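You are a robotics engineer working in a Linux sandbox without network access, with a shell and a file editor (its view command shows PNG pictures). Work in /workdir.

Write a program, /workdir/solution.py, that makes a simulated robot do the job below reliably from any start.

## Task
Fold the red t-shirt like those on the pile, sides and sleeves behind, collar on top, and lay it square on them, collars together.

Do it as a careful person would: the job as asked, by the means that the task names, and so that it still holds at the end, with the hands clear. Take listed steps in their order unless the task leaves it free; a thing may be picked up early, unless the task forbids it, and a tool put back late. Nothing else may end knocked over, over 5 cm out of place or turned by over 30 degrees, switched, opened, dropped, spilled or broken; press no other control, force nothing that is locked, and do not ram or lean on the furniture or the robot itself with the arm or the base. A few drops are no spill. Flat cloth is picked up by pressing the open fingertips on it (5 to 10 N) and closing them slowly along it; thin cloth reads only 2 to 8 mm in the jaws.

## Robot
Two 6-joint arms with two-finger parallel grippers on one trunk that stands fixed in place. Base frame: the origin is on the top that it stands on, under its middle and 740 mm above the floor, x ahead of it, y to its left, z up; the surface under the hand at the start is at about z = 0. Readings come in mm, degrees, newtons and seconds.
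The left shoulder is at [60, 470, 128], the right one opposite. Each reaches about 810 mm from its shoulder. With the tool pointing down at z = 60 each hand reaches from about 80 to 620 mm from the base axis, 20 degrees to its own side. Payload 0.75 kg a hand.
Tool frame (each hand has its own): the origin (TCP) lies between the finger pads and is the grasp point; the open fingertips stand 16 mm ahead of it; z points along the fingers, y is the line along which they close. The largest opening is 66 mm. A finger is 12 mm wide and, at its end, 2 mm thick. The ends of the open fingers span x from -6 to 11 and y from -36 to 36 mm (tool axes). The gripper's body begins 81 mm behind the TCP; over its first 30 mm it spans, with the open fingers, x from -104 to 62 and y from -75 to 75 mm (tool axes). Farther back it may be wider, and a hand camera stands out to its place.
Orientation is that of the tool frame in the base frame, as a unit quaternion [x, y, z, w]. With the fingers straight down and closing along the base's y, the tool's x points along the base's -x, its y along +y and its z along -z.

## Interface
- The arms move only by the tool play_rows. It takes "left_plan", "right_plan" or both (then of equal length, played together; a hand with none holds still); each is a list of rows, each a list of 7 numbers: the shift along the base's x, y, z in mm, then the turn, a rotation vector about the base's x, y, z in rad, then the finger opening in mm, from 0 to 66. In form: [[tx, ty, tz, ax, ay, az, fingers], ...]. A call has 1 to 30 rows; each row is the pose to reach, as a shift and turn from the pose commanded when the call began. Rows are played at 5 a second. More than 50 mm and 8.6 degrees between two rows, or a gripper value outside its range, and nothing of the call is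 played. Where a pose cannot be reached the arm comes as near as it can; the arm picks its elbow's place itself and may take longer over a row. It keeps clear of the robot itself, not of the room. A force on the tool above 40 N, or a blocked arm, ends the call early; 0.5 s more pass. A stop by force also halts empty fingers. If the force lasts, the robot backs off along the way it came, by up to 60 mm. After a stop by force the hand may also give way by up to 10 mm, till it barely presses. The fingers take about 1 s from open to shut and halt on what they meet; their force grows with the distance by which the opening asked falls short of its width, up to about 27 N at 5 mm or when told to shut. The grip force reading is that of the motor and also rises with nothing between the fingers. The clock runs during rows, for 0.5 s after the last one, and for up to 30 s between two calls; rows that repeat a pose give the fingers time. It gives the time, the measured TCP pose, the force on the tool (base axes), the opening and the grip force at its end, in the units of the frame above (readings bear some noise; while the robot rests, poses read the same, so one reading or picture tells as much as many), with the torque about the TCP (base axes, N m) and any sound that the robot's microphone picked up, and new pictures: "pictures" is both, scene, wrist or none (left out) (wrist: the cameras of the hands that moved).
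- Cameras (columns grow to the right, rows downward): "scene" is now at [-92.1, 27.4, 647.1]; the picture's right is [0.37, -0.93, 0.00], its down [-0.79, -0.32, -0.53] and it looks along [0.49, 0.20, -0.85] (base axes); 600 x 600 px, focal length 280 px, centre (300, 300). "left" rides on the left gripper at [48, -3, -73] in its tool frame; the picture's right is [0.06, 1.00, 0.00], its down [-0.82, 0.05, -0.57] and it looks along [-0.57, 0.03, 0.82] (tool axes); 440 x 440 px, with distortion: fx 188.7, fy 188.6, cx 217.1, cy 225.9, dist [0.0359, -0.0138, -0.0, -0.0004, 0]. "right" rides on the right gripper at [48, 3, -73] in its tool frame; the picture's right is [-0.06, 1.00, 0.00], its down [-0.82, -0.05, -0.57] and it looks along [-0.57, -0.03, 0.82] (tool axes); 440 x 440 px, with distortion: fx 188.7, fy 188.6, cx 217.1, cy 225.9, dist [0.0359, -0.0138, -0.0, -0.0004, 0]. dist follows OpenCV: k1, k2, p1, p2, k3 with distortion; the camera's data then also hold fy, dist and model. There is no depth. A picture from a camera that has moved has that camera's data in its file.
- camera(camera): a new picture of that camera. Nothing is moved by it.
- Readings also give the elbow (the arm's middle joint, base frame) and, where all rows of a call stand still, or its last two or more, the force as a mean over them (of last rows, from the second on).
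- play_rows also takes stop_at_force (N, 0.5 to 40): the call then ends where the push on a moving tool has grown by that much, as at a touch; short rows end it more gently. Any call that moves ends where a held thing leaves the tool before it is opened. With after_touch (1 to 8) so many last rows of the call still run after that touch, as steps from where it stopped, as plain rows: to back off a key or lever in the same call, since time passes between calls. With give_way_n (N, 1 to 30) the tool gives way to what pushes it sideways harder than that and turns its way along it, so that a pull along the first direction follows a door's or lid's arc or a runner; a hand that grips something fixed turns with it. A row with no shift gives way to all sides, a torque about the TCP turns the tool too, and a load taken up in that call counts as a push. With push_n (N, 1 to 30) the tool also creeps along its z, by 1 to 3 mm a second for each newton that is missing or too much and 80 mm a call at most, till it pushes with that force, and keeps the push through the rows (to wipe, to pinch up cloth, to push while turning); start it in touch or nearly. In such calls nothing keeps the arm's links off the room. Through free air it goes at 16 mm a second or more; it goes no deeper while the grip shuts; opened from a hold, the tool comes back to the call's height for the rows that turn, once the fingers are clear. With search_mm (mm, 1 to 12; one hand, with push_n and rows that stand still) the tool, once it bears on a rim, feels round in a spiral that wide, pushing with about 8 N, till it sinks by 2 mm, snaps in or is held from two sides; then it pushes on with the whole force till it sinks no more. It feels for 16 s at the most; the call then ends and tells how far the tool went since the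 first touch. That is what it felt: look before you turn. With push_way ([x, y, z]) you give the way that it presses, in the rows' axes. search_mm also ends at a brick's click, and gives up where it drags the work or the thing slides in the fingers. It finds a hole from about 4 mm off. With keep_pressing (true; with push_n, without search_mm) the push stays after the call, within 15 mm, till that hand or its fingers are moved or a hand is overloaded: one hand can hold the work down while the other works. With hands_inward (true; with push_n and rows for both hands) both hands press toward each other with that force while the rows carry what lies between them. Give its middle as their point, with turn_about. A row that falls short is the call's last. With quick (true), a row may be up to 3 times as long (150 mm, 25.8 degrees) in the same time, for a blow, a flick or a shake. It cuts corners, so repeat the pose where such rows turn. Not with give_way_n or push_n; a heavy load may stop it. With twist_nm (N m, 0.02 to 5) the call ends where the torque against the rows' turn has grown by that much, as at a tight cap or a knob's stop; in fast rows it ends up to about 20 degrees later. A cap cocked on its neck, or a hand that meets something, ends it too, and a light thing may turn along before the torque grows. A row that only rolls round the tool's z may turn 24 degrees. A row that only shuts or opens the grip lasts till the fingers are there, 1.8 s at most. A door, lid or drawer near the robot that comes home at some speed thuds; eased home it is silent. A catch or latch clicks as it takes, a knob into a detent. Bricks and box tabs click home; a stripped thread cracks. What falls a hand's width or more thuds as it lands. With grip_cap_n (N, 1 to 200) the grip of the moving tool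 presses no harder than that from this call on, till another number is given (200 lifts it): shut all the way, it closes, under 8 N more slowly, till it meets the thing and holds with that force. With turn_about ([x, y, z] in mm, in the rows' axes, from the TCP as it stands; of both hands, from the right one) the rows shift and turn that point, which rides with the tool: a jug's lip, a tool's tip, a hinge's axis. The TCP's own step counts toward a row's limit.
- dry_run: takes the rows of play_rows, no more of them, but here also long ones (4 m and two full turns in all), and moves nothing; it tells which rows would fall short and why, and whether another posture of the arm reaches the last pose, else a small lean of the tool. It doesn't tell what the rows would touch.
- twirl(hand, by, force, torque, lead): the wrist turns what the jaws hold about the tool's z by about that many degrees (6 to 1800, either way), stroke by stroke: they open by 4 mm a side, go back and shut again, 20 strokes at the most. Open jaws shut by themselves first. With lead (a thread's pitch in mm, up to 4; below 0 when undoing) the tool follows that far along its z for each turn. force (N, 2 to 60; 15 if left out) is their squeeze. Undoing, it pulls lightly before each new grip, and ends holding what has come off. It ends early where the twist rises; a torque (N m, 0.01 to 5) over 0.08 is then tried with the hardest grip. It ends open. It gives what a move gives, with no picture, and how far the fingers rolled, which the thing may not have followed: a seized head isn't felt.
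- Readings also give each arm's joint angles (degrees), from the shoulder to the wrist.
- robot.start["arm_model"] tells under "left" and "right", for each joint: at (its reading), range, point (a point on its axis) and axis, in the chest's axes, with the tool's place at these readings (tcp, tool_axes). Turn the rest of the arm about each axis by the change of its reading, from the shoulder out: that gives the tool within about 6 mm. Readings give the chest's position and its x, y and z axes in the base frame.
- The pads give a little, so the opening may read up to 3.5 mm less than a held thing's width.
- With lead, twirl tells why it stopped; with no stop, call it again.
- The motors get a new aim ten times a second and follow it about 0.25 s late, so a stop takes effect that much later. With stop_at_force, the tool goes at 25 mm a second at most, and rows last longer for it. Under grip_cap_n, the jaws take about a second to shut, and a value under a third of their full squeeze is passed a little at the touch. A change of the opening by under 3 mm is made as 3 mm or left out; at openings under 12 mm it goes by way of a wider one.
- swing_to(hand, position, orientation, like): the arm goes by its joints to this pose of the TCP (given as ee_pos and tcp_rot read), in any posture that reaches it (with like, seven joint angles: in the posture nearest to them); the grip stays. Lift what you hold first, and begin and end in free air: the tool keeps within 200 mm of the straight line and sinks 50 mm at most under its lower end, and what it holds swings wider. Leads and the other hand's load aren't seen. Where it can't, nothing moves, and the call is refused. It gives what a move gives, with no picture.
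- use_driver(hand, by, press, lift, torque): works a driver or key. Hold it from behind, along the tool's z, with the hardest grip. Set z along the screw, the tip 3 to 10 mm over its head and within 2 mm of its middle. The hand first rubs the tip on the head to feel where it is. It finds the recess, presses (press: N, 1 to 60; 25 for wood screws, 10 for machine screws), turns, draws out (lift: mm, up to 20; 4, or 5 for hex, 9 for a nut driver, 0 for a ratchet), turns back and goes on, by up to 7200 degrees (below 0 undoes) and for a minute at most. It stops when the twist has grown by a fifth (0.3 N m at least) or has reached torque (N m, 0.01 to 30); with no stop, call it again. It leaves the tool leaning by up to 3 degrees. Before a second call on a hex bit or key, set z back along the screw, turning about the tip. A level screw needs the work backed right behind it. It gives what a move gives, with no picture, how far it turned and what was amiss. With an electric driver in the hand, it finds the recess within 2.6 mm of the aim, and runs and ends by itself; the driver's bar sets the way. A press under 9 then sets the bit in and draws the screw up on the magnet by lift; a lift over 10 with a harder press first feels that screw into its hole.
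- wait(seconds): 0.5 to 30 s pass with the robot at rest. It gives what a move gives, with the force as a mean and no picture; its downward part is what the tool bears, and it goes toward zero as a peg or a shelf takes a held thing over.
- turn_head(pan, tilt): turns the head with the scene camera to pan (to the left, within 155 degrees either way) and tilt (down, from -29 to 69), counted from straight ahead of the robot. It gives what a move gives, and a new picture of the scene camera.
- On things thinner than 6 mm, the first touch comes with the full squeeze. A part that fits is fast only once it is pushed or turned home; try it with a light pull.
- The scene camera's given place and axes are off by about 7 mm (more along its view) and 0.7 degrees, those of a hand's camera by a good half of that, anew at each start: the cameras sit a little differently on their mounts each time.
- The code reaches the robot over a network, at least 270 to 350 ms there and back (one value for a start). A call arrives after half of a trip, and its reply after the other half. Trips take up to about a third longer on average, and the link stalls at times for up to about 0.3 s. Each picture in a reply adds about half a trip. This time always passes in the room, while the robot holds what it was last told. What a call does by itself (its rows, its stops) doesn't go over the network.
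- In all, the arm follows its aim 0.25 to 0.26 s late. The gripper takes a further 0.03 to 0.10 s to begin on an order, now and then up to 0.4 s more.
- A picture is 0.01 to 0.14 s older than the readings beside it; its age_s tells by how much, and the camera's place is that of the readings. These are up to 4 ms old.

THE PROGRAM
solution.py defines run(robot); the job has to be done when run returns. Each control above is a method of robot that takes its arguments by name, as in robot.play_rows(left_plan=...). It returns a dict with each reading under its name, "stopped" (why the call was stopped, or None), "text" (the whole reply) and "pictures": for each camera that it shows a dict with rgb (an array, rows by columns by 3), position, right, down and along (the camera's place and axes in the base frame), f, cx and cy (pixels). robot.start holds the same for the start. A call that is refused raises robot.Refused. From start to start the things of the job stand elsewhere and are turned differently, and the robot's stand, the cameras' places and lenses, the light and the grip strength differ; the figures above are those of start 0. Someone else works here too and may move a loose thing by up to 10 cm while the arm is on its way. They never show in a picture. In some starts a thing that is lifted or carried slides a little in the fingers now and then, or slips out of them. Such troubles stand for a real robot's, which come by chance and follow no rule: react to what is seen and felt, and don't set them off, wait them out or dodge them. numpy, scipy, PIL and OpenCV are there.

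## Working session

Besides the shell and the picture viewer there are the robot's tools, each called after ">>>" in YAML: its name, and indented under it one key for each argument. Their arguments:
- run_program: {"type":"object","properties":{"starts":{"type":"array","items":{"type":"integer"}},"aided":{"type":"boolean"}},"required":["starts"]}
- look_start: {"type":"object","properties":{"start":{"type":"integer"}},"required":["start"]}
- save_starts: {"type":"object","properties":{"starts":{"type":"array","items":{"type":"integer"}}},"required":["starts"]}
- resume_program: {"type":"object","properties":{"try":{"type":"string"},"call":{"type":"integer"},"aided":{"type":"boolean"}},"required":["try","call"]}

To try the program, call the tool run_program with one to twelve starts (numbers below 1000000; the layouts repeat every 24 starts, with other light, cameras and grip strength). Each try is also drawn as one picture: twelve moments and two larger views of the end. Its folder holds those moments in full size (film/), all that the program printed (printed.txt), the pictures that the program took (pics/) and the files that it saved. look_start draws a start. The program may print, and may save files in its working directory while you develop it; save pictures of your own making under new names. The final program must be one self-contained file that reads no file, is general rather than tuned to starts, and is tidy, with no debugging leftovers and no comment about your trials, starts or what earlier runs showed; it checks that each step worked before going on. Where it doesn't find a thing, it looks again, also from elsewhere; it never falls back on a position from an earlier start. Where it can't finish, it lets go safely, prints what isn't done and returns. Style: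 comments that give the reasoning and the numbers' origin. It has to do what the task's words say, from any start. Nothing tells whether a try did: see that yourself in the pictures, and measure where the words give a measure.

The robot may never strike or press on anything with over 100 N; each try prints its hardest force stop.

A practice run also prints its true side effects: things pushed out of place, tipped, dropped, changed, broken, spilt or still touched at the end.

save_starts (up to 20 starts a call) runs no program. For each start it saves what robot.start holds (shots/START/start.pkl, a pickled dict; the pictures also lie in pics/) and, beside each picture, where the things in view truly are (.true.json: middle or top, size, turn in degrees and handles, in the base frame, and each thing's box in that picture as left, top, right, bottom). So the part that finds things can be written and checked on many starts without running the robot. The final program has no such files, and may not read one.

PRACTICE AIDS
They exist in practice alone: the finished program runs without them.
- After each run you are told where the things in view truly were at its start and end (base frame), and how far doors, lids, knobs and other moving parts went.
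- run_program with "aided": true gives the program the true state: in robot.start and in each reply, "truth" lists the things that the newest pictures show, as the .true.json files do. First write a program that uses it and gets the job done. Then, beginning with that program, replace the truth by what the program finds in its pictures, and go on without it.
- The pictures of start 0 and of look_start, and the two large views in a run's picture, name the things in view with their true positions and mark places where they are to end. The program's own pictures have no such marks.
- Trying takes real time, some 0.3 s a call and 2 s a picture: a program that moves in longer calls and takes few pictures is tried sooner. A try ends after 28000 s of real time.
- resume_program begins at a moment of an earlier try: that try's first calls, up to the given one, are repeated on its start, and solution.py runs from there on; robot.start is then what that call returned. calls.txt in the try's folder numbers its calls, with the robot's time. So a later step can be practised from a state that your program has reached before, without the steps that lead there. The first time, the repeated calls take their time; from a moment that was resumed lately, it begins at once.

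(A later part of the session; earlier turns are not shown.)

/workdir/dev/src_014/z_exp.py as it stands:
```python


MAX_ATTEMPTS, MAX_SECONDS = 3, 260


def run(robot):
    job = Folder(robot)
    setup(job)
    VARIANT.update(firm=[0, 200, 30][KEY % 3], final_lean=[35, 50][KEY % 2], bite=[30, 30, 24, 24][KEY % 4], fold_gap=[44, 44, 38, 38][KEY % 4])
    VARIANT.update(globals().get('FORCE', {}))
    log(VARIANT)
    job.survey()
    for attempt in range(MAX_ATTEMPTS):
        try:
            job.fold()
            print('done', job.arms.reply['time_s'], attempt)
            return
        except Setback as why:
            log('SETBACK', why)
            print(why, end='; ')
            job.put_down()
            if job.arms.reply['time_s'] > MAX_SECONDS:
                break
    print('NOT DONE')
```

```bash
cd /workdir; cat src/e_skills.py
```

```text
# ---------------------------------------------------------------- seeing and taking hold

HEAD = dict(pan=15, tilt=55)   # shows the table from the left arm's foot to the pile
OTHER_HEAD_POSES = (15, 55), (-20, 62), (50, 58), (10, 69)
PARKED = {LEFT: (250, 590, 210), RIGHT: (230, -430, 210)}   # out of the head camera's way
TRAVEL_HEIGHT = 125   # over the heap, the pile and the bowl
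HOVER = 40            # near enough to aim, far enough to see round the fingers
HANDS_APART = 22
PRESS = 6             # N
USUAL_BEARING = {LEFT: -45, RIGHT: 65}   # from the arms' feet to the middle of the table


class Grip:
    """A place to pinch. The jaws close along `closing`, give or take `slack` degrees.
    `line` is the way in the cloth that will run from the right hand to the left, along
    `heading`. The cloth lies `thick` on a `floor`. `width` is how much of its edge is used
    to find the place again. A new try goes farther `inward`. Of the two yaws that close
    the same way, one `facing` the given heading is preferred."""

    def __init__(self, spot, closing, line, inward, slack=20, gap=40, floor=0, thick=6, width=45, heading=90,
                 both_plies=False, facing=None):
        self.spot, self.closing, self.slack, self.gap = np.array(spot, float), closing, slack, gap
        self.inward, self.floor, self.thick, self.width, self.both_plies = way(inward), floor, thick, width, both_plies
        self.facing = np.zeros(2) if facing is None else way(facing)
        self.turn = wrap(heading - line)
        self.line = heading - self.turn

    @classmethod
    def on(cls, corner, hand, floor=0):
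        inward = azimuth(corner.inward)
        inset = 45 if floor else 18   # on the pile, no fingertip may go down beside the shirt
        return cls(corner.point + inset * corner.inward, inward, inward + 90 + 90 * SIDE[hand], inward,
                   slack=48, gap=48, floor=floor, thick=16 if floor else 6, width=35)


class Worker:
    """Looks, pinches and lets go. Places are as the head camera sees them."""

    def __init__(self, robot):
        self.robot, self.arms = robot, Arms(robot)
        self.table = self.pile = None
        self.sightings, self.failed_starts = [], 0
        self.twist = {}   # each hand's yaw less the heading of the line between the holds

    def picture(self, name='scene'):
        pictures = self.arms.reply.get('pictures') or {}
        return pictures.get(name) or self.robot.camera(camera=name)['pictures'][name]

    def look(self, height=3.0):
        return View(self.picture(), height, self.table)

    def look_for(self, what, find):
        """What `find` makes of a picture; the head turns elsewhere till it makes something."""
        found = find(self.picture())
        if not found:
            for pan, tilt in OTHER_HEAD_POSES:
                found = found or find(self.robot.turn_head(pan=pan, tilt=tilt)['pictures']['scene'])
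            self.arms.reply = self.robot.turn_head(**HEAD)
        if not found:
            raise Setback(what + ' is nowhere to be seen')
        return found

    def survey(self):
        self.arms.reply = self.robot.turn_head(**HEAD)
        self.table = Table(View(self.picture()))
        self.arms.wall = self.table.far
        self.stand_back()
        self.pile = self.look_for('the pile', lambda camera: find_pile(camera, self.table, 5))
        log('table', self.table.near, self.table.far, 'pile', self.pile.origin.round(), round(self.pile.angle))

    def from_pile(self, spot):
        return -cv2.pointPolygonTest(self.pile.place(FOLDED).astype(np.float32), tuple(map(float, spot[:2])), True)

    def shift(self, hand, spot):
        """Arm and head camera disagree by up to 25 mm. This is what the hands' cameras have
        shown of that so far, carried over to spot: a share common to both arms, a share of
        each arm, and one that changes over the table."""
        def alike(hand_a, a, hand_b, b):
            return 80 + (hand_a == hand_b) * (50 + 70 * math.exp(-(dist(a, b) / 260) ** 2 / 2))
        if not self.sightings:
            return np.zeros(2)
        among = [[alike(*a[:2], *b[:2]) for b in self.sightings] for a in self.sightings]
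        weights = np.linalg.solve(among + 12 * np.eye(len(among)), [alike(hand, spot, *s[:2]) for s in self.sightings])
        return weights @ [s[2] for s in self.sightings]

    def aim(self, hand, spot, z):
        return at(np.asarray(spot)[:2] + self.shift(hand, spot), z)

    def place_of(self, hand):
        tip = self.arms.pose(hand).tip
        return at(tip[:2] - self.shift(hand, tip), tip[2])

    def span(self):
        return float(np.linalg.norm(self.place_of(LEFT) - self.place_of(RIGHT)))

    def pinch_poses(self, hand, grip):
        """The poses for a grip, each with its drawback, best first. Both fingertips must
        meet the cloth together, so the hand leans about the line of closing and barely along it."""
        if grip.floor == 0 and self.from_pile(grip.spot) < 35:
            return []
        tip = self.aim(hand, grip.spot, grip.floor)
        heading = bearing(hand, tip)
        swings = np.array([[about, along] for about in range(-56, 57, 7) for along in (-12, -6, 0, 6, 12)])
        found = []
        for turn in np.linspace(-grip.slack, grip.slack, 3 + 2 * int(grip.slack / 12)):
            for side in (90, -90):
                yaw = heading + wrap(grip.closing + turn + side - heading)
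                rolls = abs(yaw - heading), abs(yaw + grip.turn - USUAL_BEARING[hand])
                if max(rolls) > MAX_ROLL:
                    continue
                leans = swings @ [way(yaw), way(yaw + 90)]
                spares, rooms = Pose(hand, tip, yaw).margins(leans, self.arms.wall)
                for (about, along), lean, spare, room in zip(swings, leans, spares, rooms):
                    if spare > 0 and room > LEAST_ROOM:
                        drawback = (0.6 * abs(turn) + abs(about) + 0.5 * along ** 2 + 2 * max(0, 30 - room)
                                    + 0.05 * rolls[0] + 0.15 * rolls[1] + 0.5 * max(0, rolls[1] - 115)
                                    - 10 * grip.facing @ way(yaw))
                        found.append((drawback, Pose(hand, tip, yaw, lean, grip.gap)))
        return sorted(found, key=lambda pair: pair[0])

    def choose_poses(self, grips):
        """The best poses for the grips in which the hands keep clear of each other."""
        options = [self.pinch_poses(h, grips[h])[:260] if h in grips else [(0, self.arms.pose(h))] for h in HANDS]
        if not all(options):
            return None
        left, right = (np.array([pose.balls() for _, pose in found]) for found in options)
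        gaps = norms(left[:, None, :, None] - right[None, :, None]) - HAND_BALLS[:, 3] - HAND_BALLS[:, 3:]
        drawbacks = np.add.outer(*([drawback for drawback, _ in found] for found in options))
        drawbacks[gaps.min((2, 3)) < HANDS_APART] = np.inf
        best = np.unravel_index(np.argmin(drawbacks), drawbacks.shape)
        return {h: found[k][1] for h, found, k in zip(HANDS, options, best) if h in grips} if drawbacks[best] < np.inf else None

    def travel(self, poses, pictures=None):
        """Up, round the arms' feet and down to the poses."""
        high = max([TRAVEL_HEIGHT] + [p.tip[2] for p in poses.values()])
        up = {h: to(by=[0, 0, max(0, TRAVEL_HEIGHT - self.arms.pose(h).tip[2])]) for h in poses}
        goal = lambda p, z: to(at(p.tip, z), p.yaw, p.lean, p.gap)
        return self.arms.move(Leg(up), Leg({h: goal(p, high) for h, p in poses.items()}, 600, swing=True),
                              Leg({h: goal(p, p.tip[2]) for h, p in poses.items()}, 400), pictures=pictures)

    def approach(self, poses, pictures=None):
        if not self.travel(poses, pictures):
            raise Setback('the way to the cloth was not free')

    def stand_back(self):
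        """Parks the empty hands, and sees whether the pile is still where it was."""
        for _ in range(2):
            if self.travel({h: Pose(h, PARKED[h], bearing(h, PARKED[h]), gap=48) for h in HANDS}, 'scene'):
                break
        self.pile = find_pile(self.picture(), self.table, 2.5) or self.pile

    def pinch(self, view, grips, tries=3):
        """Pinches the cloth of the view with each hand that has a grip, one after the other."""
        poses = self.choose_poses(grips)
        if not poses:
            log('no poses', {h: (g.spot.round().tolist(), round(g.closing), round(g.turn), round(self.from_pile(g.spot)), sorted({round(p.yaw) for _, p in self.pinch_poses(h, g)})) for h, g in grips.items()})
            raise Setback('the hands cannot reach the cloth')
        hover = {h: p.moved([0, 0, HOVER + grips[h].thick - 6]) for h, p in poses.items()}
        self.approach(hover, 'wrist')
        for hand, grip in grips.items():
            for again in range(tries):
                if again:
                    self.let_go(hand)
                    self.approach({hand: hover[hand]}, 'wrist')
                    grip.spot += 5 * grip.inward
                self.press_and_shut(view, grip, poses[hand], PRESS + 1.5 * again)
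                if self.arms.holds(hand) and (not grip.both_plies or self.arms.holds_both_plies(hand)):
                    break
            if not self.arms.holds(hand):
                raise Setback('the fingers shut on nothing')
            self.twist[hand] = poses[hand].yaw - grip.line

    def press_and_shut(self, view, grip, pose, force):
        hand = pose.hand
        close = View(self.picture(hand), grip.floor + grip.thick / 2, self.table)
        shift = register(view, close, grip.spot, self.shift(hand, grip.spot), grip.width)
        log('pinch', hand, grip.spot.round(), 'closing', round(grip.closing), 'yaw', round(pose.yaw), pose.lean.round(), 'guess', self.shift(hand, grip.spot).round(), 'shift', None if shift is None else shift.round())
        snap_pinch(view, close, grip, pose, shift)
        if shift is None:
            raise Setback('the cloth is not where it was seen')
        self.sightings.append((hand, grip.spot.copy(), shift))
        above = lambda z: Leg({hand: to(at(grip.spot + shift, grip.floor + grip.thick / 2 + z), pose.yaw, pose.lean, grip.gap)})
        # The last millimetres are left to the creep of push_n, so that the tips land softly.
        self.arms.move(above(26), above(17), above(11), Leg(rows=6), Leg({hand: to(gap=0)}), Leg(),
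                       push_n=force, push_way=[0, 0, -1])
        state(self, 'pinched', hand)

    def let_go(self, *hands):
        """A leaning hand opens without its lower finger sinking, and draws back along
        the fingers, so that it does not scoop the cloth up again."""
        gap = 36
        turns = {h: self.arms.pose(h).rotation() for h in hands}
        self.arms.move(Leg({h: to(by=[0, 0, gap / 2 * abs(turn.apply([0, 1, 0])[2])], gap=gap) for h, turn in turns.items()}),
                       Leg({h: to(by=turn.apply([0, 0, -55])) for h, turn in turns.items()}, 160))

    def put_down(self):
        """After a setback: lowers what still hangs to the free middle of the table, and lets go."""
        carriers = [h for h in HANDS if self.arms.holds(h) and self.place_of(h)[2] > 110]
        self.let_go(*(h for h in HANDS if h not in carriers[:1]))
        for hand in carriers[:1]:
            other = OTHER[hand]
            self.travel({other: Pose(other, PARKED[other], bearing(other, PARKED[other]), gap=48)})
            self.arms.move(Leg({hand: to([300, 110, 470])}, 250), Leg({hand: to([330, 220, 70])}, 250))
            self.let_go(hand)
        self.stand_back()

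    def check_hold(self, *hands):
        if not all(self.arms.holds(h) for h in hands):
            raise Setback('the cloth slipped out')

    def carry(self, *legs, pictures=None):
        """A move with the cloth in both hands."""
        if not self.arms.move(*legs, pictures=pictures):
            raise Setback('the hands were held up')
        self.check_hold(LEFT, RIGHT)

    def both(self, middle, heading, span, z, tilt=0):
        """Goals for the hands as the ends of a line that runs from the right one to the left.
        The fingers tilt toward the line's right (ahead, if it runs along y); the wrists splay
        apart, and then the tilt gives, as far as it takes to keep the hands off each other."""
        for share, splay in itertools.product((1, 0.6, 0.2), range(0, 41, 5)):
            goals = {}
            for hand, height in zip(HANDS, np.broadcast_to(z, 2)):
                outward = SIDE[hand] * way(heading)
                goals[hand] = to(self.aim(hand, np.asarray(middle)[:2] + span / 2 * outward, height),
                                 heading + self.twist[hand], share * tilt * way(heading - 90) - splay * outward)
            left, right = (self.arms.goal_pose(self.arms.pose(h), goals[h]) for h in HANDS)
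            if left.gap_to(right) > HANDS_APART:
                break
        return goals

    def line(self):
        """The middle and the heading of the line between the hands."""
        left, right = (self.place_of(h)[:2] for h in HANDS)
        return (left + right) / 2, 90 + wrap(azimuth(left - right) - 90)
```

```bash
cd /workdir; cat src/f_spread.py
```

```text
# ---------------------------------------------------------------- spreading the shirt

def best_corners(view):
    """The likeliest true corners of the shirt. A cuff shows as a straight 100 mm between two
    corners; its upper one is the sharper and has the longer edge beside it."""
    found = corners(view)
    ranked = []
    for before, corner, after in zip(found[-1:] + found[:-1], found, found[1:] + found[:1]):
        score = min(corner.bend, 90) + 0.3 * min(*corner.sides, 60)
        for mate, side in ((before, 0), (after, 1)):
            span = dist(corner.point, mate.point)
            if 84 < span < 112 and corner.sides[side] > 0.85 * span and min(corner.bend, mate.bend) > 50:
                score += 60 + 0.2 * min(corner.sides[1 - side], 50)
        ranked.append((score, corner))
    return [corner for _, corner in sorted(ranked, key=lambda pair: -pair[0])]


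def find_top(view, sides):
    """The best fit of the collar and one shoulder with its sleeve: its error, side and frame."""
    fits = []
    for side in sides:
        matcher = Matcher(view.cloth, view.known, (SHIRT_TOP * [1, side])[::side])
        frame = matcher.search()
        if frame:
            fits.append((matcher.cost(frame), side, frame))
    error, side, frame = min(fits, key=lambda fit: fit[0], default=(Matcher.FAR, 0, None))
    if frame: log('top', frame.origin.round(), round(frame.angle), side, round(error, 1)); snap('top', view, frame.place(SHIRT_TOP * [1, side]))
    return error, side, frame


def find_hem(view):
    """The frame of the hem if it lies open on the near side, else None."""
    matcher = Matcher(view.cloth, view.known, SHIRT_HEM)
    frame = matcher.search(max_angle=35)
    if frame: log('hem', frame.origin.round(), round(frame.angle), round(matcher.cost(frame), 1)); snap('hem', view, frame.place(SHIRT_HEM))
    return frame if frame and abs(frame.angle) < 25 and matcher.cost(frame) < 3.4 else None


def shows_print(view, frame):
    """Whether half of the sun on the chest (3000 mm^2 and more) shows where it belongs."""
    return (view.yellow & (norms(GRID - frame.place(PRINT)) < 60)).sum() * CELL ** 2 > 1500


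def sleeve_tip(frame, side):
    return Corner(frame.place(SLEEVE_TIP * [1, side]), np.array([0.23, -0.97 * side]) @ frame.axes)


def beside_left_foot(x):
    """How far left the left hand can work at this x: 195 mm from its arm's foot."""
    return SHOULDER[LEFT][1] - math.sqrt(max(0, 195 ** 2 - (x - SHOULDER[LEFT][0]) ** 2))


# The first side is held at the ends of its crease, a little outside it, as the fold rolls in.
HEM_HOLD, SHOULDER_HOLD = np.array([LENGTH - 18, -HEM_CREASE - 2]), np.array([50, -SHOULDER_CREASE - 16])
SURE_FIT = 2.9     # mean error of an outline; crumpled cloth fits no better than 3.2 mm
FULL_TRAIL = 390   # sleeve to sleeve is 494 mm, of which 400 and more show behind the hand


class Spreader(Worker):
    def take_first(self, view, hand, found, tries=2, floor=0):
        """Pinches the first of these corners that the hand can reach, and gives that corner."""
        for corner in found:
            grips = {hand: Grip.on(corner, hand, floor)}
            if self.choose_poses(grips):
                self.pinch(view, grips, tries)
                return corner
        raise Setback('no corner of the shirt is within reach')

    def take_any_corner(self):
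        """Gives the left hand a corner. The shirt will come out chest down if that is the sleeve
        that a wearer's right arm goes through; tells whether it is known to be the other one."""
        def with_corners(camera):
            view = View(camera, table=self.table)
            return view if corners(view) else None
        view, floor = self.look_for('the red shirt', with_corners), 0
        if self.from_pile(GRID[view.cloth].mean(0)) < 0:
            view, floor = View(view.camera, PILE_HEIGHT + 15, self.table), PILE_HEIGHT
        found, wrong_sleeve = best_corners(view), None
        error, side, top = find_top(view, (1, -1))
        if error < SURE_FIT:
            found.insert(0, sleeve_tip(top, side))
            wrong_sleeve = found[0] if (side == 1) == shows_print(view, top) else None
        # After a pinch that failed, the next corner gets its turn.
        first = self.failed_starts % max(1, len(found))
        self.failed_starts += 1
        snap('corner', view, dots=[found[first].point], box=(620, -150, 540, -380))
        taken = self.take_first(view, LEFT, found[first:] + found[:first], 1, floor)
        self.failed_starts = 0
        return taken is wrong_sleeve

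    def trail(self, shake):
        """Hangs the shirt from the left hand, so that it untangles, and trails it out over the
        table. Gives the view and its far corners, farthest first."""
        pile = self.pile.place(FOLDED).max(0)
        x, y = max(310, min(self.table.far - 200, pile[0] + 60)), max(-20, pile[1] + 30)
        yaw = wrap(self.twist[LEFT] + 90, 180) - 55
        shakes = [Leg({LEFT: to([x, y + 60, z])}, 700) for z in (480, 570)] * 3 if shake else []
        self.arms.move(Leg({LEFT: to(by=[0, 0, 130])}, 300),
                       Leg({LEFT: to([260, 220, 440], yaw + 30)}, 400, swing=True),
                       Leg({LEFT: to([x, y + 60 * shake, 560], yaw)}, 300), *shakes, Leg({LEFT: to([x, y, 560])}, 150), Leg(),
                       Leg({LEFT: to([x, y + 25, 460])}, 200),
                       Leg({LEFT: to([(2 * x + 275) / 3, y + 170, 420], yaw + 20)}, 300),
                       Leg({LEFT: to([(x + 550) / 3, 380, 250])}, 300),
                       Leg({LEFT: to([275, 480, 130])}, 250), pictures='scene')
        state(self, 'trailed', LEFT)
        self.check_hold(LEFT)
        self.twist[LEFT] = -90
        view, held = self.look(), self.place_of(LEFT)[:2]
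        edge = outline(view.cloth)
        if not len(edge):
            raise Setback('the shirt is out of sight')
        # A tip that has curled up shows no corner.
        end = edge[np.argmax(norms(edge - held))]
        tips = [c for c in corners(view) if dist(c.point, held) > dist(end, held) - 40]
        tips = sorted(tips, key=lambda c: -dist(c.point, held)) + [Corner(end, unit(held - end))]
        log('tips', [round(dist(c.point, held)) for c in tips]); snap('trail', view, dots=[tips[0].point])
        return view, tips

    def take_two_tips(self, change_over):
        """Whatever the shirt hangs by, a sleeve or a corner of the hem hangs lowest. The left hand
        changes over to that till the shirt trails at full length; then the right takes the tip."""
        for tries_left in (3, 2, 1, 0):
            view, tips = self.trail(shake=V('shake', False))
            if not tries_left or not change_over and dist(tips[-1].point, self.place_of(LEFT)) > FULL_TRAIL:
                return self.take_first(view, RIGHT, tips)
            self.let_go(LEFT)
            self.take_first(view, LEFT, tips)
            change_over = False

    def hang(self, middle, span, heading=90, height=400):
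        """Lifts the line between the hands and brings it there."""
        here, first = self.line()
        slack = min(span, self.span()) - 10
        self.carry(Leg(self.both(here, first, slack, [max(self.place_of(h)[2] + 40, 150) for h in HANDS]), 200),
                   Leg(self.both((2 * here + middle) / 3, (2 * first + heading) / 3, slack, 330), 280, taut=True),
                   Leg(self.both(middle, heading, span, height), 220, taut=True), Leg(rows=2))

    def lay_away(self, span):
        """Lays the hanging shirt down away from the robot, so that its lowest part lies near."""
        y = np.clip(self.pile.place(FOLDED)[:, 1].max() + 215, 135, 200)
        near = 190 + max(0, y - 160)
        far = min(near + 275, self.table.far - 65)
        self.hang(np.array([near, y]), span)
        self.carry(Leg(self.both([near, y], 90, span, 345), 150), Leg(self.both([far - 25, y], 90, span, 120), 250),
                   Leg(self.both([far, y], 90, span, 80), 150), pictures='scene')
        state(self, 'away %.0f' % span, LEFT, RIGHT)

    def lay_toward(self, span):
        """Lays it down toward the robot. The right hand stays well above the pile."""
        far = min(self.table.far - 60, 530)
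        near = np.clip(self.table.far - 390, 130, 210)
        y = beside_left_foot(near) - span / 2
        self.hang(np.array([far - 30, y]), span)
        self.carry(Leg(self.both([far, y], 90, span, 350), 150), Leg(self.both([near + 30, y], 90, span, [80, 115]), 250),
                   Leg(self.both([near, y], 90, span, [40, 85]), 150), pictures='scene')
        state(self, 'toward %.0f' % span, LEFT, RIGHT)

    def open_hem(self):
        """Lays the shirt out till it has hung by both sleeves; then its hem lies open. Where a
        shoulder lies open instead, a hand has the hem and changes over to that sleeve."""
        span, misses = self.span() + 35, 0
        for _ in range(5):
            self.lay_away(min(span, 435))
            view = self.look()
            hem = find_hem(view)
            if hem:
                return view, hem
            error, side, top = find_top(view, (1, -1))
            if error < SURE_FIT:
                tip = sleeve_tip(top, side)
                hand = min(HANDS, key=lambda h: dist(self.place_of(h), tip.point))
                self.let_go(hand)
                self.take_first(view, hand, [tip])
            elif misses:
                break
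            else:
                misses += 1
            span = 435
        raise Setback('the shirt did not open')

    def open_top(self):
        """Held by a sleeve and the hem's other end, the shirt lays its free shoulder out flat.
        A twisted sleeve keeps the collar folded, so the left wrist tries other turns."""
        twist = self.twist[LEFT]
        for span, turn in ((425, 0), (435, 120), (435, -120)):
            self.twist[LEFT] = twist + turn
            self.lay_toward(span)
            view = self.look()
            error, _, top = find_top(view, [1])
            if error < SURE_FIT or error < 4.5 and shows_print(view, top):
                return view, top
        raise Setback('the collar did not come to lie open')

    def take_crease(self, view, hand, spot, axis, skew=0):
        """Moves the hand's hold to an end of the crease; axis runs from hem to collar."""
        self.let_go(hand)
        inward = axis + 180 * (hand == LEFT)
        self.pinch(view, {hand: Grip(spot, axis + 90 + skew, axis, inward, width=65, both_plies=True)})

    def spread(self):
        """From any heap to a hold by both ends of one side's crease, pinched from the chest's side."""
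        wrong_sleeve = self.take_any_corner()
        for _ in range(3):
            self.take_two_tips(wrong_sleeve)
            wrong_sleeve = False
            view, hem = self.open_hem()
            self.take_crease(view, RIGHT, hem.place([LENGTH - HEM_HOLD[0], HEM_HOLD[1]]), hem.angle)
            view, top = self.open_top()
            if shows_print(view, top):
                # The jaws follow the shoulder's slope, so that both tips are well on the cloth.
                return self.take_crease(view, LEFT, top.place(SHOULDER_HOLD * MIRROR), top.angle + 180, skew=-12)
            # With the other sleeve in the left hand it will come out the other way up.
            log('WRONG WAY UP')
            self.let_go(LEFT, RIGHT)
            self.stand_back()
            self.take_first(self.look(), LEFT, [sleeve_tip(top, 1)])
        raise Setback('the shirt did not turn over')
```

```bash
cd /workdir; cat src/g_fold.py
```

```text
# ---------------------------------------------------------------- folding

MARKS = np.array([70, 150, 230, 310, 390])   # where the width is measured, down from the neck
CREASES = np.interp(MARKS, [28, LENGTH], [SHOULDER_CREASE, HEM_CREASE])
BITE = 30   # how much of the hem, or of the half fold, is taken in the jaws


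class Folder(Spreader):
    def see(self, shape, guess, height, max_error, what):
        """Finds a shape at or near its expected frame; someone may have moved the shirt."""
        view = self.look(height)
        if not view.cloth.any():
            raise Setback('the shirt is out of sight')
        matcher = Matcher(view.cloth, view.known, shape)
        moved = GRID[blobs(view.cloth)[0]].mean(0) - GRID[paint(guess.place(shape))].mean(0)
        guesses = [guess] + [Frame(guess.origin + moved, guess.angle + turn) for turn in (-12, 0, 12)]
        frame = min((matcher.polish(matcher.polish(f)) for f in guesses), key=matcher.cost)
        log('see', what, frame.origin.round(), round(frame.angle), 'from', guess.origin.round(), round(guess.angle), round(matcher.cost(frame), 1), extent(view.cloth, frame, 1, MARKS).T.tolist(), extent(view.cloth, frame, 0, [-60, 0, 60]).T.tolist())
        snap(what.replace(' ', '_'), view, frame.place(shape), box=(600, -60, 540, -200))
        state(self, 'seen')
        if matcher.cost(frame) > max_error:
            raise Setback(what + ' did not come out right')
        return view, frame

    def best_place(self, shape, hold, angles, wish, usable=lambda frame: True):
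        """The frame in which a shape keeps clear of pile, pole, wall and the left arm's foot,
        with room for the left hand at its hold; wish gives the further cost of places."""
        from_pile = -depth_inside(paint(self.pile.place(FOLDED)))
        shape = resample(shape, 30)
        holds = square_grid(240, 8) + [200, 260]
        short = lambda need, have: np.maximum(0, need - have.reshape(len(holds), -1).min(1))
        best = []
        for angle in angles:
            turned = Frame([0, 0], angle)
            place = lambda p: holds[:, None] + turned.place(np.reshape(p, (-1, 2)) - hold)
            points = place(shape)
            cost = (4 * short(45, sample(from_pile, points)) + 3 * short(80, norms(points))
                    + 3 * short(130, norms(points - SHOULDER[LEFT][:2])) + 4 * short(200, norms(holds - SHOULDER[LEFT][:2]))
                    + 2 * short(55, self.table.far - points[..., 0]) + 0.15 * short(110, self.table.far - points[..., 0])
                    + 4 * short(30, points[..., 0] - self.table.near) + wish(place, angle))
            best.append((cost.min(), Frame(holds[np.argmin(cost)] - turned.place(hold), angle)))
        frames = [frame for _, frame in sorted(best, key=lambda pair: pair[0])]
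        return next(filter(usable, frames), frames[0])

    def lay_first_side(self):
        """Held by the ends of its crease, the first side hangs folded; drawn down toward the
        robot, the shirt comes to lie on its chest with that side on top."""
        span = dist(HEM_HOLD, SHOULDER_HOLD) + 18   # the soft arms need so much more to draw it taut
        frame = self.best_place(ONE_SIDE_IN, SHOULDER_HOLD, range(-112, -79, 4), lambda place, angle: (
            0.15 * norms(place([220, 0])[:, 0] - [280, 180]) + 0.3 * abs(angle + 92)))
        holds, outward = frame.place([SHOULDER_HOLD, HEM_HOLD]), frame.axes[1]
        # How high each hand is when the sleeve, or the hem's corner, meets the table.
        landing = np.array([SLEEVE_TIP[1] - SHOULDER_HOLD[1] - 22, HEM_CORNER[1] - HEM_HOLD[1]])

        def line(z):
            # The hands go back faster than they sink, which draws the cloth flat; a near wall cuts that short.
            ends = holds + (15 + V('draw', 1.12) * (min(z, landing[0]) - 12)) * outward
            ends[:, 0] = np.minimum(ends[:, 0], self.table.far - 42 - 0.5 * np.maximum(0, landing - z))
            return ends.mean(0), azimuth(ends[0] - ends[1])
        leg = lambda z, tilt, speed: Leg(self.both(*line(z), span, z, tilt), speed, taut=True)
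        middle, heading = line(landing[0])
        self.hang(middle - 20 * outward, span, heading, landing[0] + 75)
        state(self, 'hung %.0f' % self.span(), LEFT, RIGHT)
        self.carry(leg(landing[0] + 45, 0, 80), leg(landing[0], 0, 120), leg(landing[1], 8, 200), leg(150, 18, 220), leg(70, 30, 220))
        self.carry(leg(22, 30, 120), leg(12, 30, 60))
        state(self, 'laid %.0f' % self.span(), LEFT, RIGHT)
        self.let_go(LEFT, RIGHT)
        return frame

    def see_first_side(self, guess):
        view, frame = self.see(OPEN_SIDE, guess, 3, 5.8, 'the first side')
        # The hem ends up underneath, so it may be narrower than planned.
        too_narrow = extent(view.cloth, frame, 1, MARKS)[:, 0] + CREASES
        if not (too_narrow.min() > -20 and too_narrow[:3].max() < 20 and too_narrow.max() < 27):
            raise Setback('the first side is folded askew')
        return view, frame

    def fold_second_side(self, view, frame):
        """Turns the far side over by its sleeve and its hem."""
        holds = {RIGHT: [419, 139], LEFT: [118, 226]}
        self.pinch(view, {h: Grip(frame.place(p), frame.angle + 90, 90, frame.angle - 90, slack=50) for h, p in holds.items()})
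        outward = frame.axes[1]
        # This crease makes up for half of what the first one is off.
        creases = CREASES + 0.5 * (CREASES + extent(view.cloth, frame, 1, MARKS)[:, 0])
        # The pinches draw the shirt 13 mm their way, and the sleeve's bend rolls in further.
        creases = {LEFT: creases[:2].mean() + V('sleeve_more', 12), RIGHT: creases[-1] + V('hem_more', 0)}
        legs = []
        for part in (0.15, 0.35, 0.5, 0.65, 0.85, 1):
            goals = {}
            for hand, (down, out) in holds.items():
                pose = self.arms.pose(hand)
                gathered = 6 + 14 * abs(way(pose.yaw + 90) @ outward)
                arm = out - creases[hand] - gathered
                across = creases[hand] + arm * math.cos(math.pi * part) + gathered * (1 - part) ** 2
                z = 0.8 * arm * math.sin(math.pi * part) + (18 if hand == RIGHT else 28) * min(1, 2 * part)
                goals[hand] = to(self.aim(hand, frame.place([down, across]), z), lean=(1 - part) * pose.lean + part * 35 * outward)
            legs.append(Leg(goals, 160))
        self.carry(*legs[:-1])
        self.carry(legs[-1])
        state(self, 'flap', LEFT, RIGHT)
        self.let_go(LEFT, RIGHT)
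        return Frame(frame.origin + 13 * outward, frame.angle)

    def see_strip(self, guess):
        view, frame = self.see(STRIP, guess, 8, 5.5, 'the second side')
        too_wide = np.diff(extent(view.cloth, frame, 1, MARKS))[:, 0] - 2 * CREASES
        if not (too_wide[:3].max() < 26 and too_wide.max() < 36 and too_wide[:3].min() > -14):
            raise Setback('the sides are not folded to the width of the pile')
        return view, frame

    def end_grips(self, frame, down, sides, inset, **how):
        """Grips near both corners of the far end, with the inner fingertips at `down`."""
        return {hand: Grip(frame.place([down + how['gap'] / 2, side - SIDE[hand] * inset]), frame.angle, frame.angle + 90,
                           frame.angle + 180, slack=12, width=55, **how)
                for hand, side in zip(HANDS, sides[::-1])}

    def hem_grips(self, frame, down, sides):
        # On a slanting strip the fold ends near the pole. There the right wrist cannot make
        # room, so the left hand must have its wide side away from it.
        heading = frame.angle + 90
        return self.end_grips(frame, down, sides, 17, gap=40, thick=12, heading=heading, facing=heading if heading < 72 else None)

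    def hem_in_reach(self, frame, spare):
        return all(self.choose_poses(self.hem_grips(Frame(frame.origin + off, frame.angle), LENGTH - BITE, [-HEM_CREASE, HEM_CREASE]))
                   for off in ([spare, 0], [0, spare], [0, -spare]))

    def turn_strip(self, view, frame):
        """Both hands reach both ends of the strip only if it points ahead. Two fingertips press
        on it and slide it round, the hem away from the robot, drawing it a little taut."""
        spots = {LEFT: np.array([95, 15]), RIGHT: np.array([350, -35])}
        reach = lambda place, points: norms(place(points) - SHOULDER[RIGHT][:2]).max(1)
        goal = self.best_place(STRIP, [44, 57], range(-36, 1, 4), lambda place, angle: (
            0.5 * np.maximum(600, reach(place, [[44, -57], [427, -57]])) + 0.3 * abs(angle)
            + 2 * np.maximum(0, place([[427, -57], [427, 57]])[..., 0].max(1) - self.table.far + 104)
            + 0.3 * np.maximum(0, 70 - place([0, 0])[:, 0, 0])), lambda frame: self.hem_in_reach(frame, 10))
        frames = [frame]
        for part in (1 / 3, 2 / 3):
            middle = (1 - part) * frame.place([220, 0]) + part * goal.place([220, 0])
            frames.append(self.best_place(STRIP, spots[LEFT], [frame.angle + part * (goal.angle - frame.angle)],
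                                          lambda place, angle: 0.5 * norms(place([220, 0])[:, 0] - middle)))
        frames.append(goal)
        goals = lambda k, z: {h: to(self.aim(h, frames[k].place(spots[h] - [SIDE[h] * 2.5 * k, 0]), z[h]),
                                    frames[k].angle + 90 * (h == RIGHT), gap=0) for h in HANDS}
        self.approach({h: self.arms.goal_pose(self.arms.pose(h), g) for h, g in goals(0, {LEFT: 50, RIGHT: 40}).items()})
        press = dict(push_n=5, push_way=[0, 0, -1])
        for hand in HANDS:
            self.arms.move(Leg({hand: goals(0, {LEFT: 28, RIGHT: 20})[hand]}, 50), Leg(rows=7), **press)
        z = {h: self.place_of(h)[2] for h in HANDS}
        self.arms.move(*(Leg(goals(k, z), 110, taut=True) for k in (1, 2, 3)), **press)
        state(self, 'slid', LEFT, RIGHT)
        self.arms.move(Leg({h: to(by=[0, 0, 60]) for h in HANDS}, 150))
        return goal

    def far_end(self, view, frame):
        """How far down the inner fingertips go to pinch the far end, and where its sides are."""
        sides = extent(view.cloth, frame, 1, [extent(view.cloth, frame, 0, [0])[0, 1] - 45])[0]
        return extent(view.cloth, frame, 0, sides + [21, -21])[:, 1].mean() - BITE, sides

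    def fold_in_half(self, view, frame):
        """Lays the hem on the shoulders, which makes the shirt as long as those on the pile."""
        heading = frame.angle + 90
        down, sides = self.far_end(view, frame)
        self.pinch(view, self.hem_grips(frame, down, sides))
        span, across, last = self.span() + 4, sides.mean(), V('hem_at', 32) + BITE

        def leg(part, z, tilt, speed=180):
            return Leg(self.both(frame.place([down + part * (last - down), across * (1 - part)]), heading, span, z, tilt), speed)
        self.carry(leg(0.04, 50, 0, 120), leg(0.2, 125, 4), leg(0.45, 165, 14), leg(0.7, 145, 24), leg(0.88, 90, 30))
        self.carry(leg(0.97, 48, 33, 120), leg(1, 26, 33, 60))
        state(self, 'halved', LEFT, RIGHT)
        log('leans', [(round(self.arms.pose(h).yaw), self.arms.pose(h).lean.round().tolist()) for h in HANDS], round(self.arms.pose(LEFT).gap_to(self.arms.pose(RIGHT))))
        self.let_go(LEFT, RIGHT)
        return Frame(frame.place([10, 0]), frame.angle)

    def see_package(self, guess):
        return self.see(FOLDED, guess, 15, 7, 'the half fold')

    def put_on_pile(self, view, frame):
        """Lifted by its fold and laid down toward the robot, the shirt turns over."""
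        final = wrap(self.pile.angle + 180) + 90
        ends = extent(view.cloth, frame, 0, [-53, 53]).mean(0)
        middle = extent(view.cloth, frame, 1, [60, 110, 160]).mean()
        down, sides = self.far_end(view, frame)
        self.pinch(view, self.end_grips(frame, down, sides, 21, gap=44, thick=24, heading=final))
        span, across, hang = self.span() + 4, sides.mean(), down - ends[0]
        # The collar lands a little too far and is drawn flat, till the middles match.
        last = down - ends.mean() + FOLDED_LENGTH / 2 + V('further', 8)
        first = last - hang - V('drag', 6)
        here = lambda back, z: self.both(frame.place([down - back, across]), frame.angle + 90, span, z)
        over = lambda part, z, tilt=0: self.both(self.pile.place([first + part * (last - first), middle - across]), final,
                                                 span, PILE_HEIGHT + z, tilt)
        self.carry(Leg(here(15, 70), 120), Leg(here(90, hang + 20), 160), Leg(here(90, hang + 105), 160),
                   Leg(over(0, hang + 65), 150, taut=True, ease=True), Leg(over(0, hang + 35), 60), pictures='scene')
        state(self, 'lifted', LEFT, RIGHT)
        snap_raw('lifted', self.picture())
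        tilt = V('final_lean', 35)
        self.carry(Leg(over(0, hang + 5), 60), Leg(over(0.3, 0.82 * hang, 0.3 * tilt), 110),
                   Leg(over(0.62, 0.56 * hang, 0.7 * tilt), 130), Leg(over(0.85, 0.34 * hang, tilt), 130))
        self.carry(Leg(over(0.96, 38, tilt), 100), Leg(over(1, V('final_z', 18), tilt), 60))
        state(self, 'placed %.0f %.0f' % (hang, last), LEFT, RIGHT)
        log('leans', [self.arms.pose(h).lean.round() for h in HANDS])
        self.let_go(LEFT, RIGHT)

    def check_on_pile(self):
        """Measures the shirt against the pile as it was seen before, with the task's tolerances."""
        state(self, 'end'); log_truth(self)
        view, frame = self.see(FOLDED, self.pile, PILE_HEIGHT + 21, 9, 'the shirt on the pile')
        sides = extent(view.cloth, frame, 1, np.arange(45, 195, 8))
        ends = extent(view.cloth, frame, 0, np.arange(-64, 65, 8))
        # The collar dips between the neck's corners; these mark the top edge.
        box = np.array([[np.percentile(ends[:, 0], 15), np.median(ends[:, 1])], np.median(sides, axis=0)])
        wanted = np.array([[0, FOLDED_LENGTH], [-FOLDED_WIDTH / 2, FOLDED_WIDTH / 2]])
        box_corners = lambda spans: np.array(list(itertools.product(*spans)))
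        off = self.pile.local(frame.place(box_corners(box))) - box_corners(wanted)
        points = frame.local(outline(view.cloth))
        proud = np.r_[box[:, 0] - points.min(0), points.max(0) - box[:, 1]]
        log('final size', np.diff(box - wanted).ravel().round(), 'turn', round(wrap(frame.angle - self.pile.angle)), 'off', off.round().T.tolist(), 'proud', proud.round())
        snap('final', view, self.pile.place(FOLDED), around=self.pile.place([108, 0]))
        snap_wrist(self)
        if not (np.abs(off).max() < 25 and np.abs(np.diff(box - wanted)).max() < 25):
            raise Setback('the shirt does not lie square on the pile')
        # The pile may have been moved meanwhile. Its side alone shows as a band of up to 15 mm.
        if morph(view.blue & self.table.mask, cv2.MORPH_OPEN, 15 + 25).any():
            raise Setback('the shirt does not cover the pile')
        if proud.max() > 15:
            raise Setback('something sticks out of the folded shirt')
        if not shows_print(view, frame):
            raise Setback('the chest is not on top')

    def step(self, see, act, frame):
        """Looks whether the last step worked, and does the next; again if it spoilt nothing."""
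        for tries_left in (2, 1, 0):
            view, frame = see(frame)
            try:
                frame = act(view, frame)
                self.stand_back()
                return frame
            except Setback as why:
                log('SETBACK in step', why)
                if not tries_left:
                    raise
                self.put_down()

    def fold(self):
        self.spread()
        frame = self.lay_first_side()
        self.stand_back()
        frame = self.step(self.see_first_side, self.fold_second_side, frame)
        for _ in range(2):
            frame = self.step(self.see_strip, self.turn_strip, frame)
            if self.hem_in_reach(self.see_strip(frame)[1], 0):
                break
        frame = self.step(self.see_strip, self.fold_in_half, frame)
        self.step(self.see_package, self.put_on_pile, frame)
        self.check_on_pile()
```

```bash
cd /workdir; cat src/y_debug.py src/z_exp.py; cat tools/build.sh tools/snaps.py
```

```text
import json, time
LOG, T0, JOB, KEY, VARIANT, SNAPS = [], time.time(), None, 0, {}, [0]
def log(*a):
    line = ' '.join(str(x) for x in a)
    if JOB: line = '%5.1f #%d ' % (JOB.arms.reply['time_s'], JOB.calls) + line
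    LOG.append(line)
    if JOB:
        with open('log.txt', 'a') as f: f.write(line + '\n')
def V(name, default):
    return VARIANT.get(name, default)
def state(job, tag, *hands):
    r = job.arms.reply
    t = [t for t in r.get('truth') or [] if t['name'].startswith('red')]
    log(tag, 'real %.0f' % (time.time() - T0), *['%s %s F%s w%s/%s' % (h[0], job.place_of(h).round(), np.round(r[h + '_force']), r[h + '_grip_width'], r[h + '_finger_force']) for h in hands],
        *([np.array(t[0]['own_corners']).astype(int).tolist(), t[0]['neck'], t[0]['top_z']] if t and tag.split()[0] not in ('pinched',) else []))
    t = [t for t in r.get('truth') or [] if t['name'].startswith('folded blue')]
    if t:
        now = np.r_[t[0]['centre'][:2], t[0]['yaw']]
        if PILES and np.abs(now - PILES[-1]).max() > 1.5: log('PILE MOVED', now - PILES[-1], 'at', tag)
        PILES.append(now)
PILES = []
def log_truth(job):
    for t in job.arms.reply.get('truth') or []:
        if t['name'].startswith(('red', 'folded')): log('TRUTH', json.dumps(t))
def _save(tag, im):
    SNAPS[0] += 1
    if JOB: cv2.imwrite('snap_%03d_%s.jpg' % (SNAPS[0], tag), np.ascontiguousarray(im[:, :, ::-1]), [cv2.IMWRITE_JPEG_QUALITY, 92])
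def _draw(view, poly=None, dots=()):
    im = np.clip(view.rgb ** 0.8 * 200, 0, 255).astype(np.uint8); im[~view.seen] = 0
    if poly is not None:
        for p in resample(poly, 10): cv2.circle(im, tuple(int(v) for v in to_cell(p).round()), 0, (0, 255, 0), 1)
    for p in dots: cv2.circle(im, tuple(int(v) for v in to_cell(p).round()), 2, (0, 255, 255), -1)
    return im
def _crop(im, x1, x0, y1, y0):
    a, b = to_cell([x1, y1]).astype(int), to_cell([x0, y0]).astype(int)
    return im[max(a[1], 0):b[1], max(a[0], 0):b[0]]
def snap(tag, view, poly=None, dots=(), box=(620, 20, 540, -200), around=None):
    if around is not None: box = (around[0] + 160, around[0] - 160, around[1] + 160, around[1] - 160)
    _save(tag, _crop(_draw(view, poly, dots), *box))
def snap_wrist(job):
    _save('wrist', job.robot.camera(camera='right')['pictures']['right']['rgb'])
def snap_raw(tag, camera):
    _save('raw' + tag, camera['rgb'][90:480, 110:520])
def snap_pinch(view, close, grip, pose, shift):
    ends = lambda c: [c + s * grip.gap / 2 * way(pose.yaw + 90) for s in (-1, 1)]
    cut = lambda im, c: cv2.getRectSubPix(im, (110, 110), tuple(float(v) for v in to_cell(c)))
    c = grip.spot + (0 if shift is None else shift)
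    _save('pinch' + pose.hand[0], np.vstack([cut(_draw(view, dots=ends(grip.spot)), grip.spot), cut(_draw(close, dots=ends(c)), c)]))
class Counted:
    def __init__(s, robot, job): s.robot, s.job, s.start, s.Refused = robot, job, robot.start, robot.Refused
    def __getattr__(s, name):
        def call(**kw):
            if s.job.arms.reply['time_s'] > globals().get('HARD_STOP', 1e9): raise TimeoutError
            r = getattr(s.robot, name)(**kw); s.job.calls += 1
            with open('texts.txt', 'a') as f: f.write('--- %d %s\n%s\n' % (s.job.calls, name, '\n'.join(l for l in r['text'].split('\n') if not l.startswith(('left_', 'right_', 'chest', 'head', 'time_s')))[:600]))
            return r
        return call
def setup(job):
    global JOB, KEY
    JOB = job; job.calls = 0
    job.robot = job.arms.robot = Counted(job.robot, job)
    t = [t for t in job.robot.start.get('truth') or [] if t['name'].startswith('red')]
    if t:
        n = min(range(24), key=lambda n: dist(HEAPS[n], t[0]['centre']))
        KEY = ORDER.index(n) if n in ORDER else n
        log('layout', n, 'key', KEY)
ORDER = [3, 6, 8, 11, 12, 13, 15, 16, 19, 21, 22, 1]
HEAPS = [[222, 184], [90, 149], [51, 211], [169, 197], [93, 211], [141, 243], [129, 221], [105, 160], [74, 167], [22, 209], [144, 50], [174, 90], [120, 107], [56, 166], [110, 143], [112, 170], [15, 179], [243, 183], [92, 149], [81, 205], [12, 156], [101, 155], [152, 136], [85, 159]]


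MAX_ATTEMPTS, HARD_STOP = 5, 400


def run(robot):
    job = Folder(robot)
    setup(job)
    VARIANT.update(globals().get('FORCE', {}))
    job.survey()
    done = 0
    try:
        for attempt in range(MAX_ATTEMPTS):
            VARIANT.update(shake=attempt > 0 and KEY % 2 == 1)
            log('ATTEMPT', attempt, VARIANT)
            try:
                job.fold()
                log('DONE'); print('done', job.arms.reply['time_s'], attempt, end='; ')
                done += 1
                if done == 2: return
            except Setback as why:
                log('SETBACK', why)
                print(why, round(job.arms.reply['time_s']), end='; ')
                job.put_down()
    except TimeoutError:
        print('time')
#!/bin/bash
cd /workdir; cat src/[a-y]_*.py src/${1:-z_exp.py} > solution.py; python3 -m py_compile solution.py && echo built
# usage: snaps.py run tag[,nth] ... : tiles the debug snapshots; one row per start unless -c is given
import argparse,re
exec(open('/workdir/tools/lib2.py').read())
ap=argparse.ArgumentParser(); ap.add_argument('run',type=int); ap.add_argument('tags',nargs='+'); ap.add_argument('-s',default=''); ap.add_argument('-c',type=int,default=0)
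ap.add_argument('-k',type=float,default=1); ap.add_argument('-o',default='out/a.png'); ap.add_argument('-p',action='store_true')
a=ap.parse_args(); ims=[]
for d in runs(a.run):
    if a.s and str(num(d)) not in a.s.split(','): continue
    for tag in a.tags:
        t,_,n=tag.partition(','); fs=sorted(f for f in glob.glob(d+'/snap_*.jpg') if re.fullmatch(t,os.path.basename(f)[9:-4]))
        if n: fs=fs[int(n):][:1]
        for f in fs: ims.append(label(cv2.imread(f)[:,:,::-1].copy(),f'{num(d)} {os.path.basename(f)[5:-4].lstrip("0")}',0.42))
        if not fs and a.p: ims.append(np.zeros((10,10,3),np.uint8))
tile(ims,a.c or 4,a.o,a.k)
```

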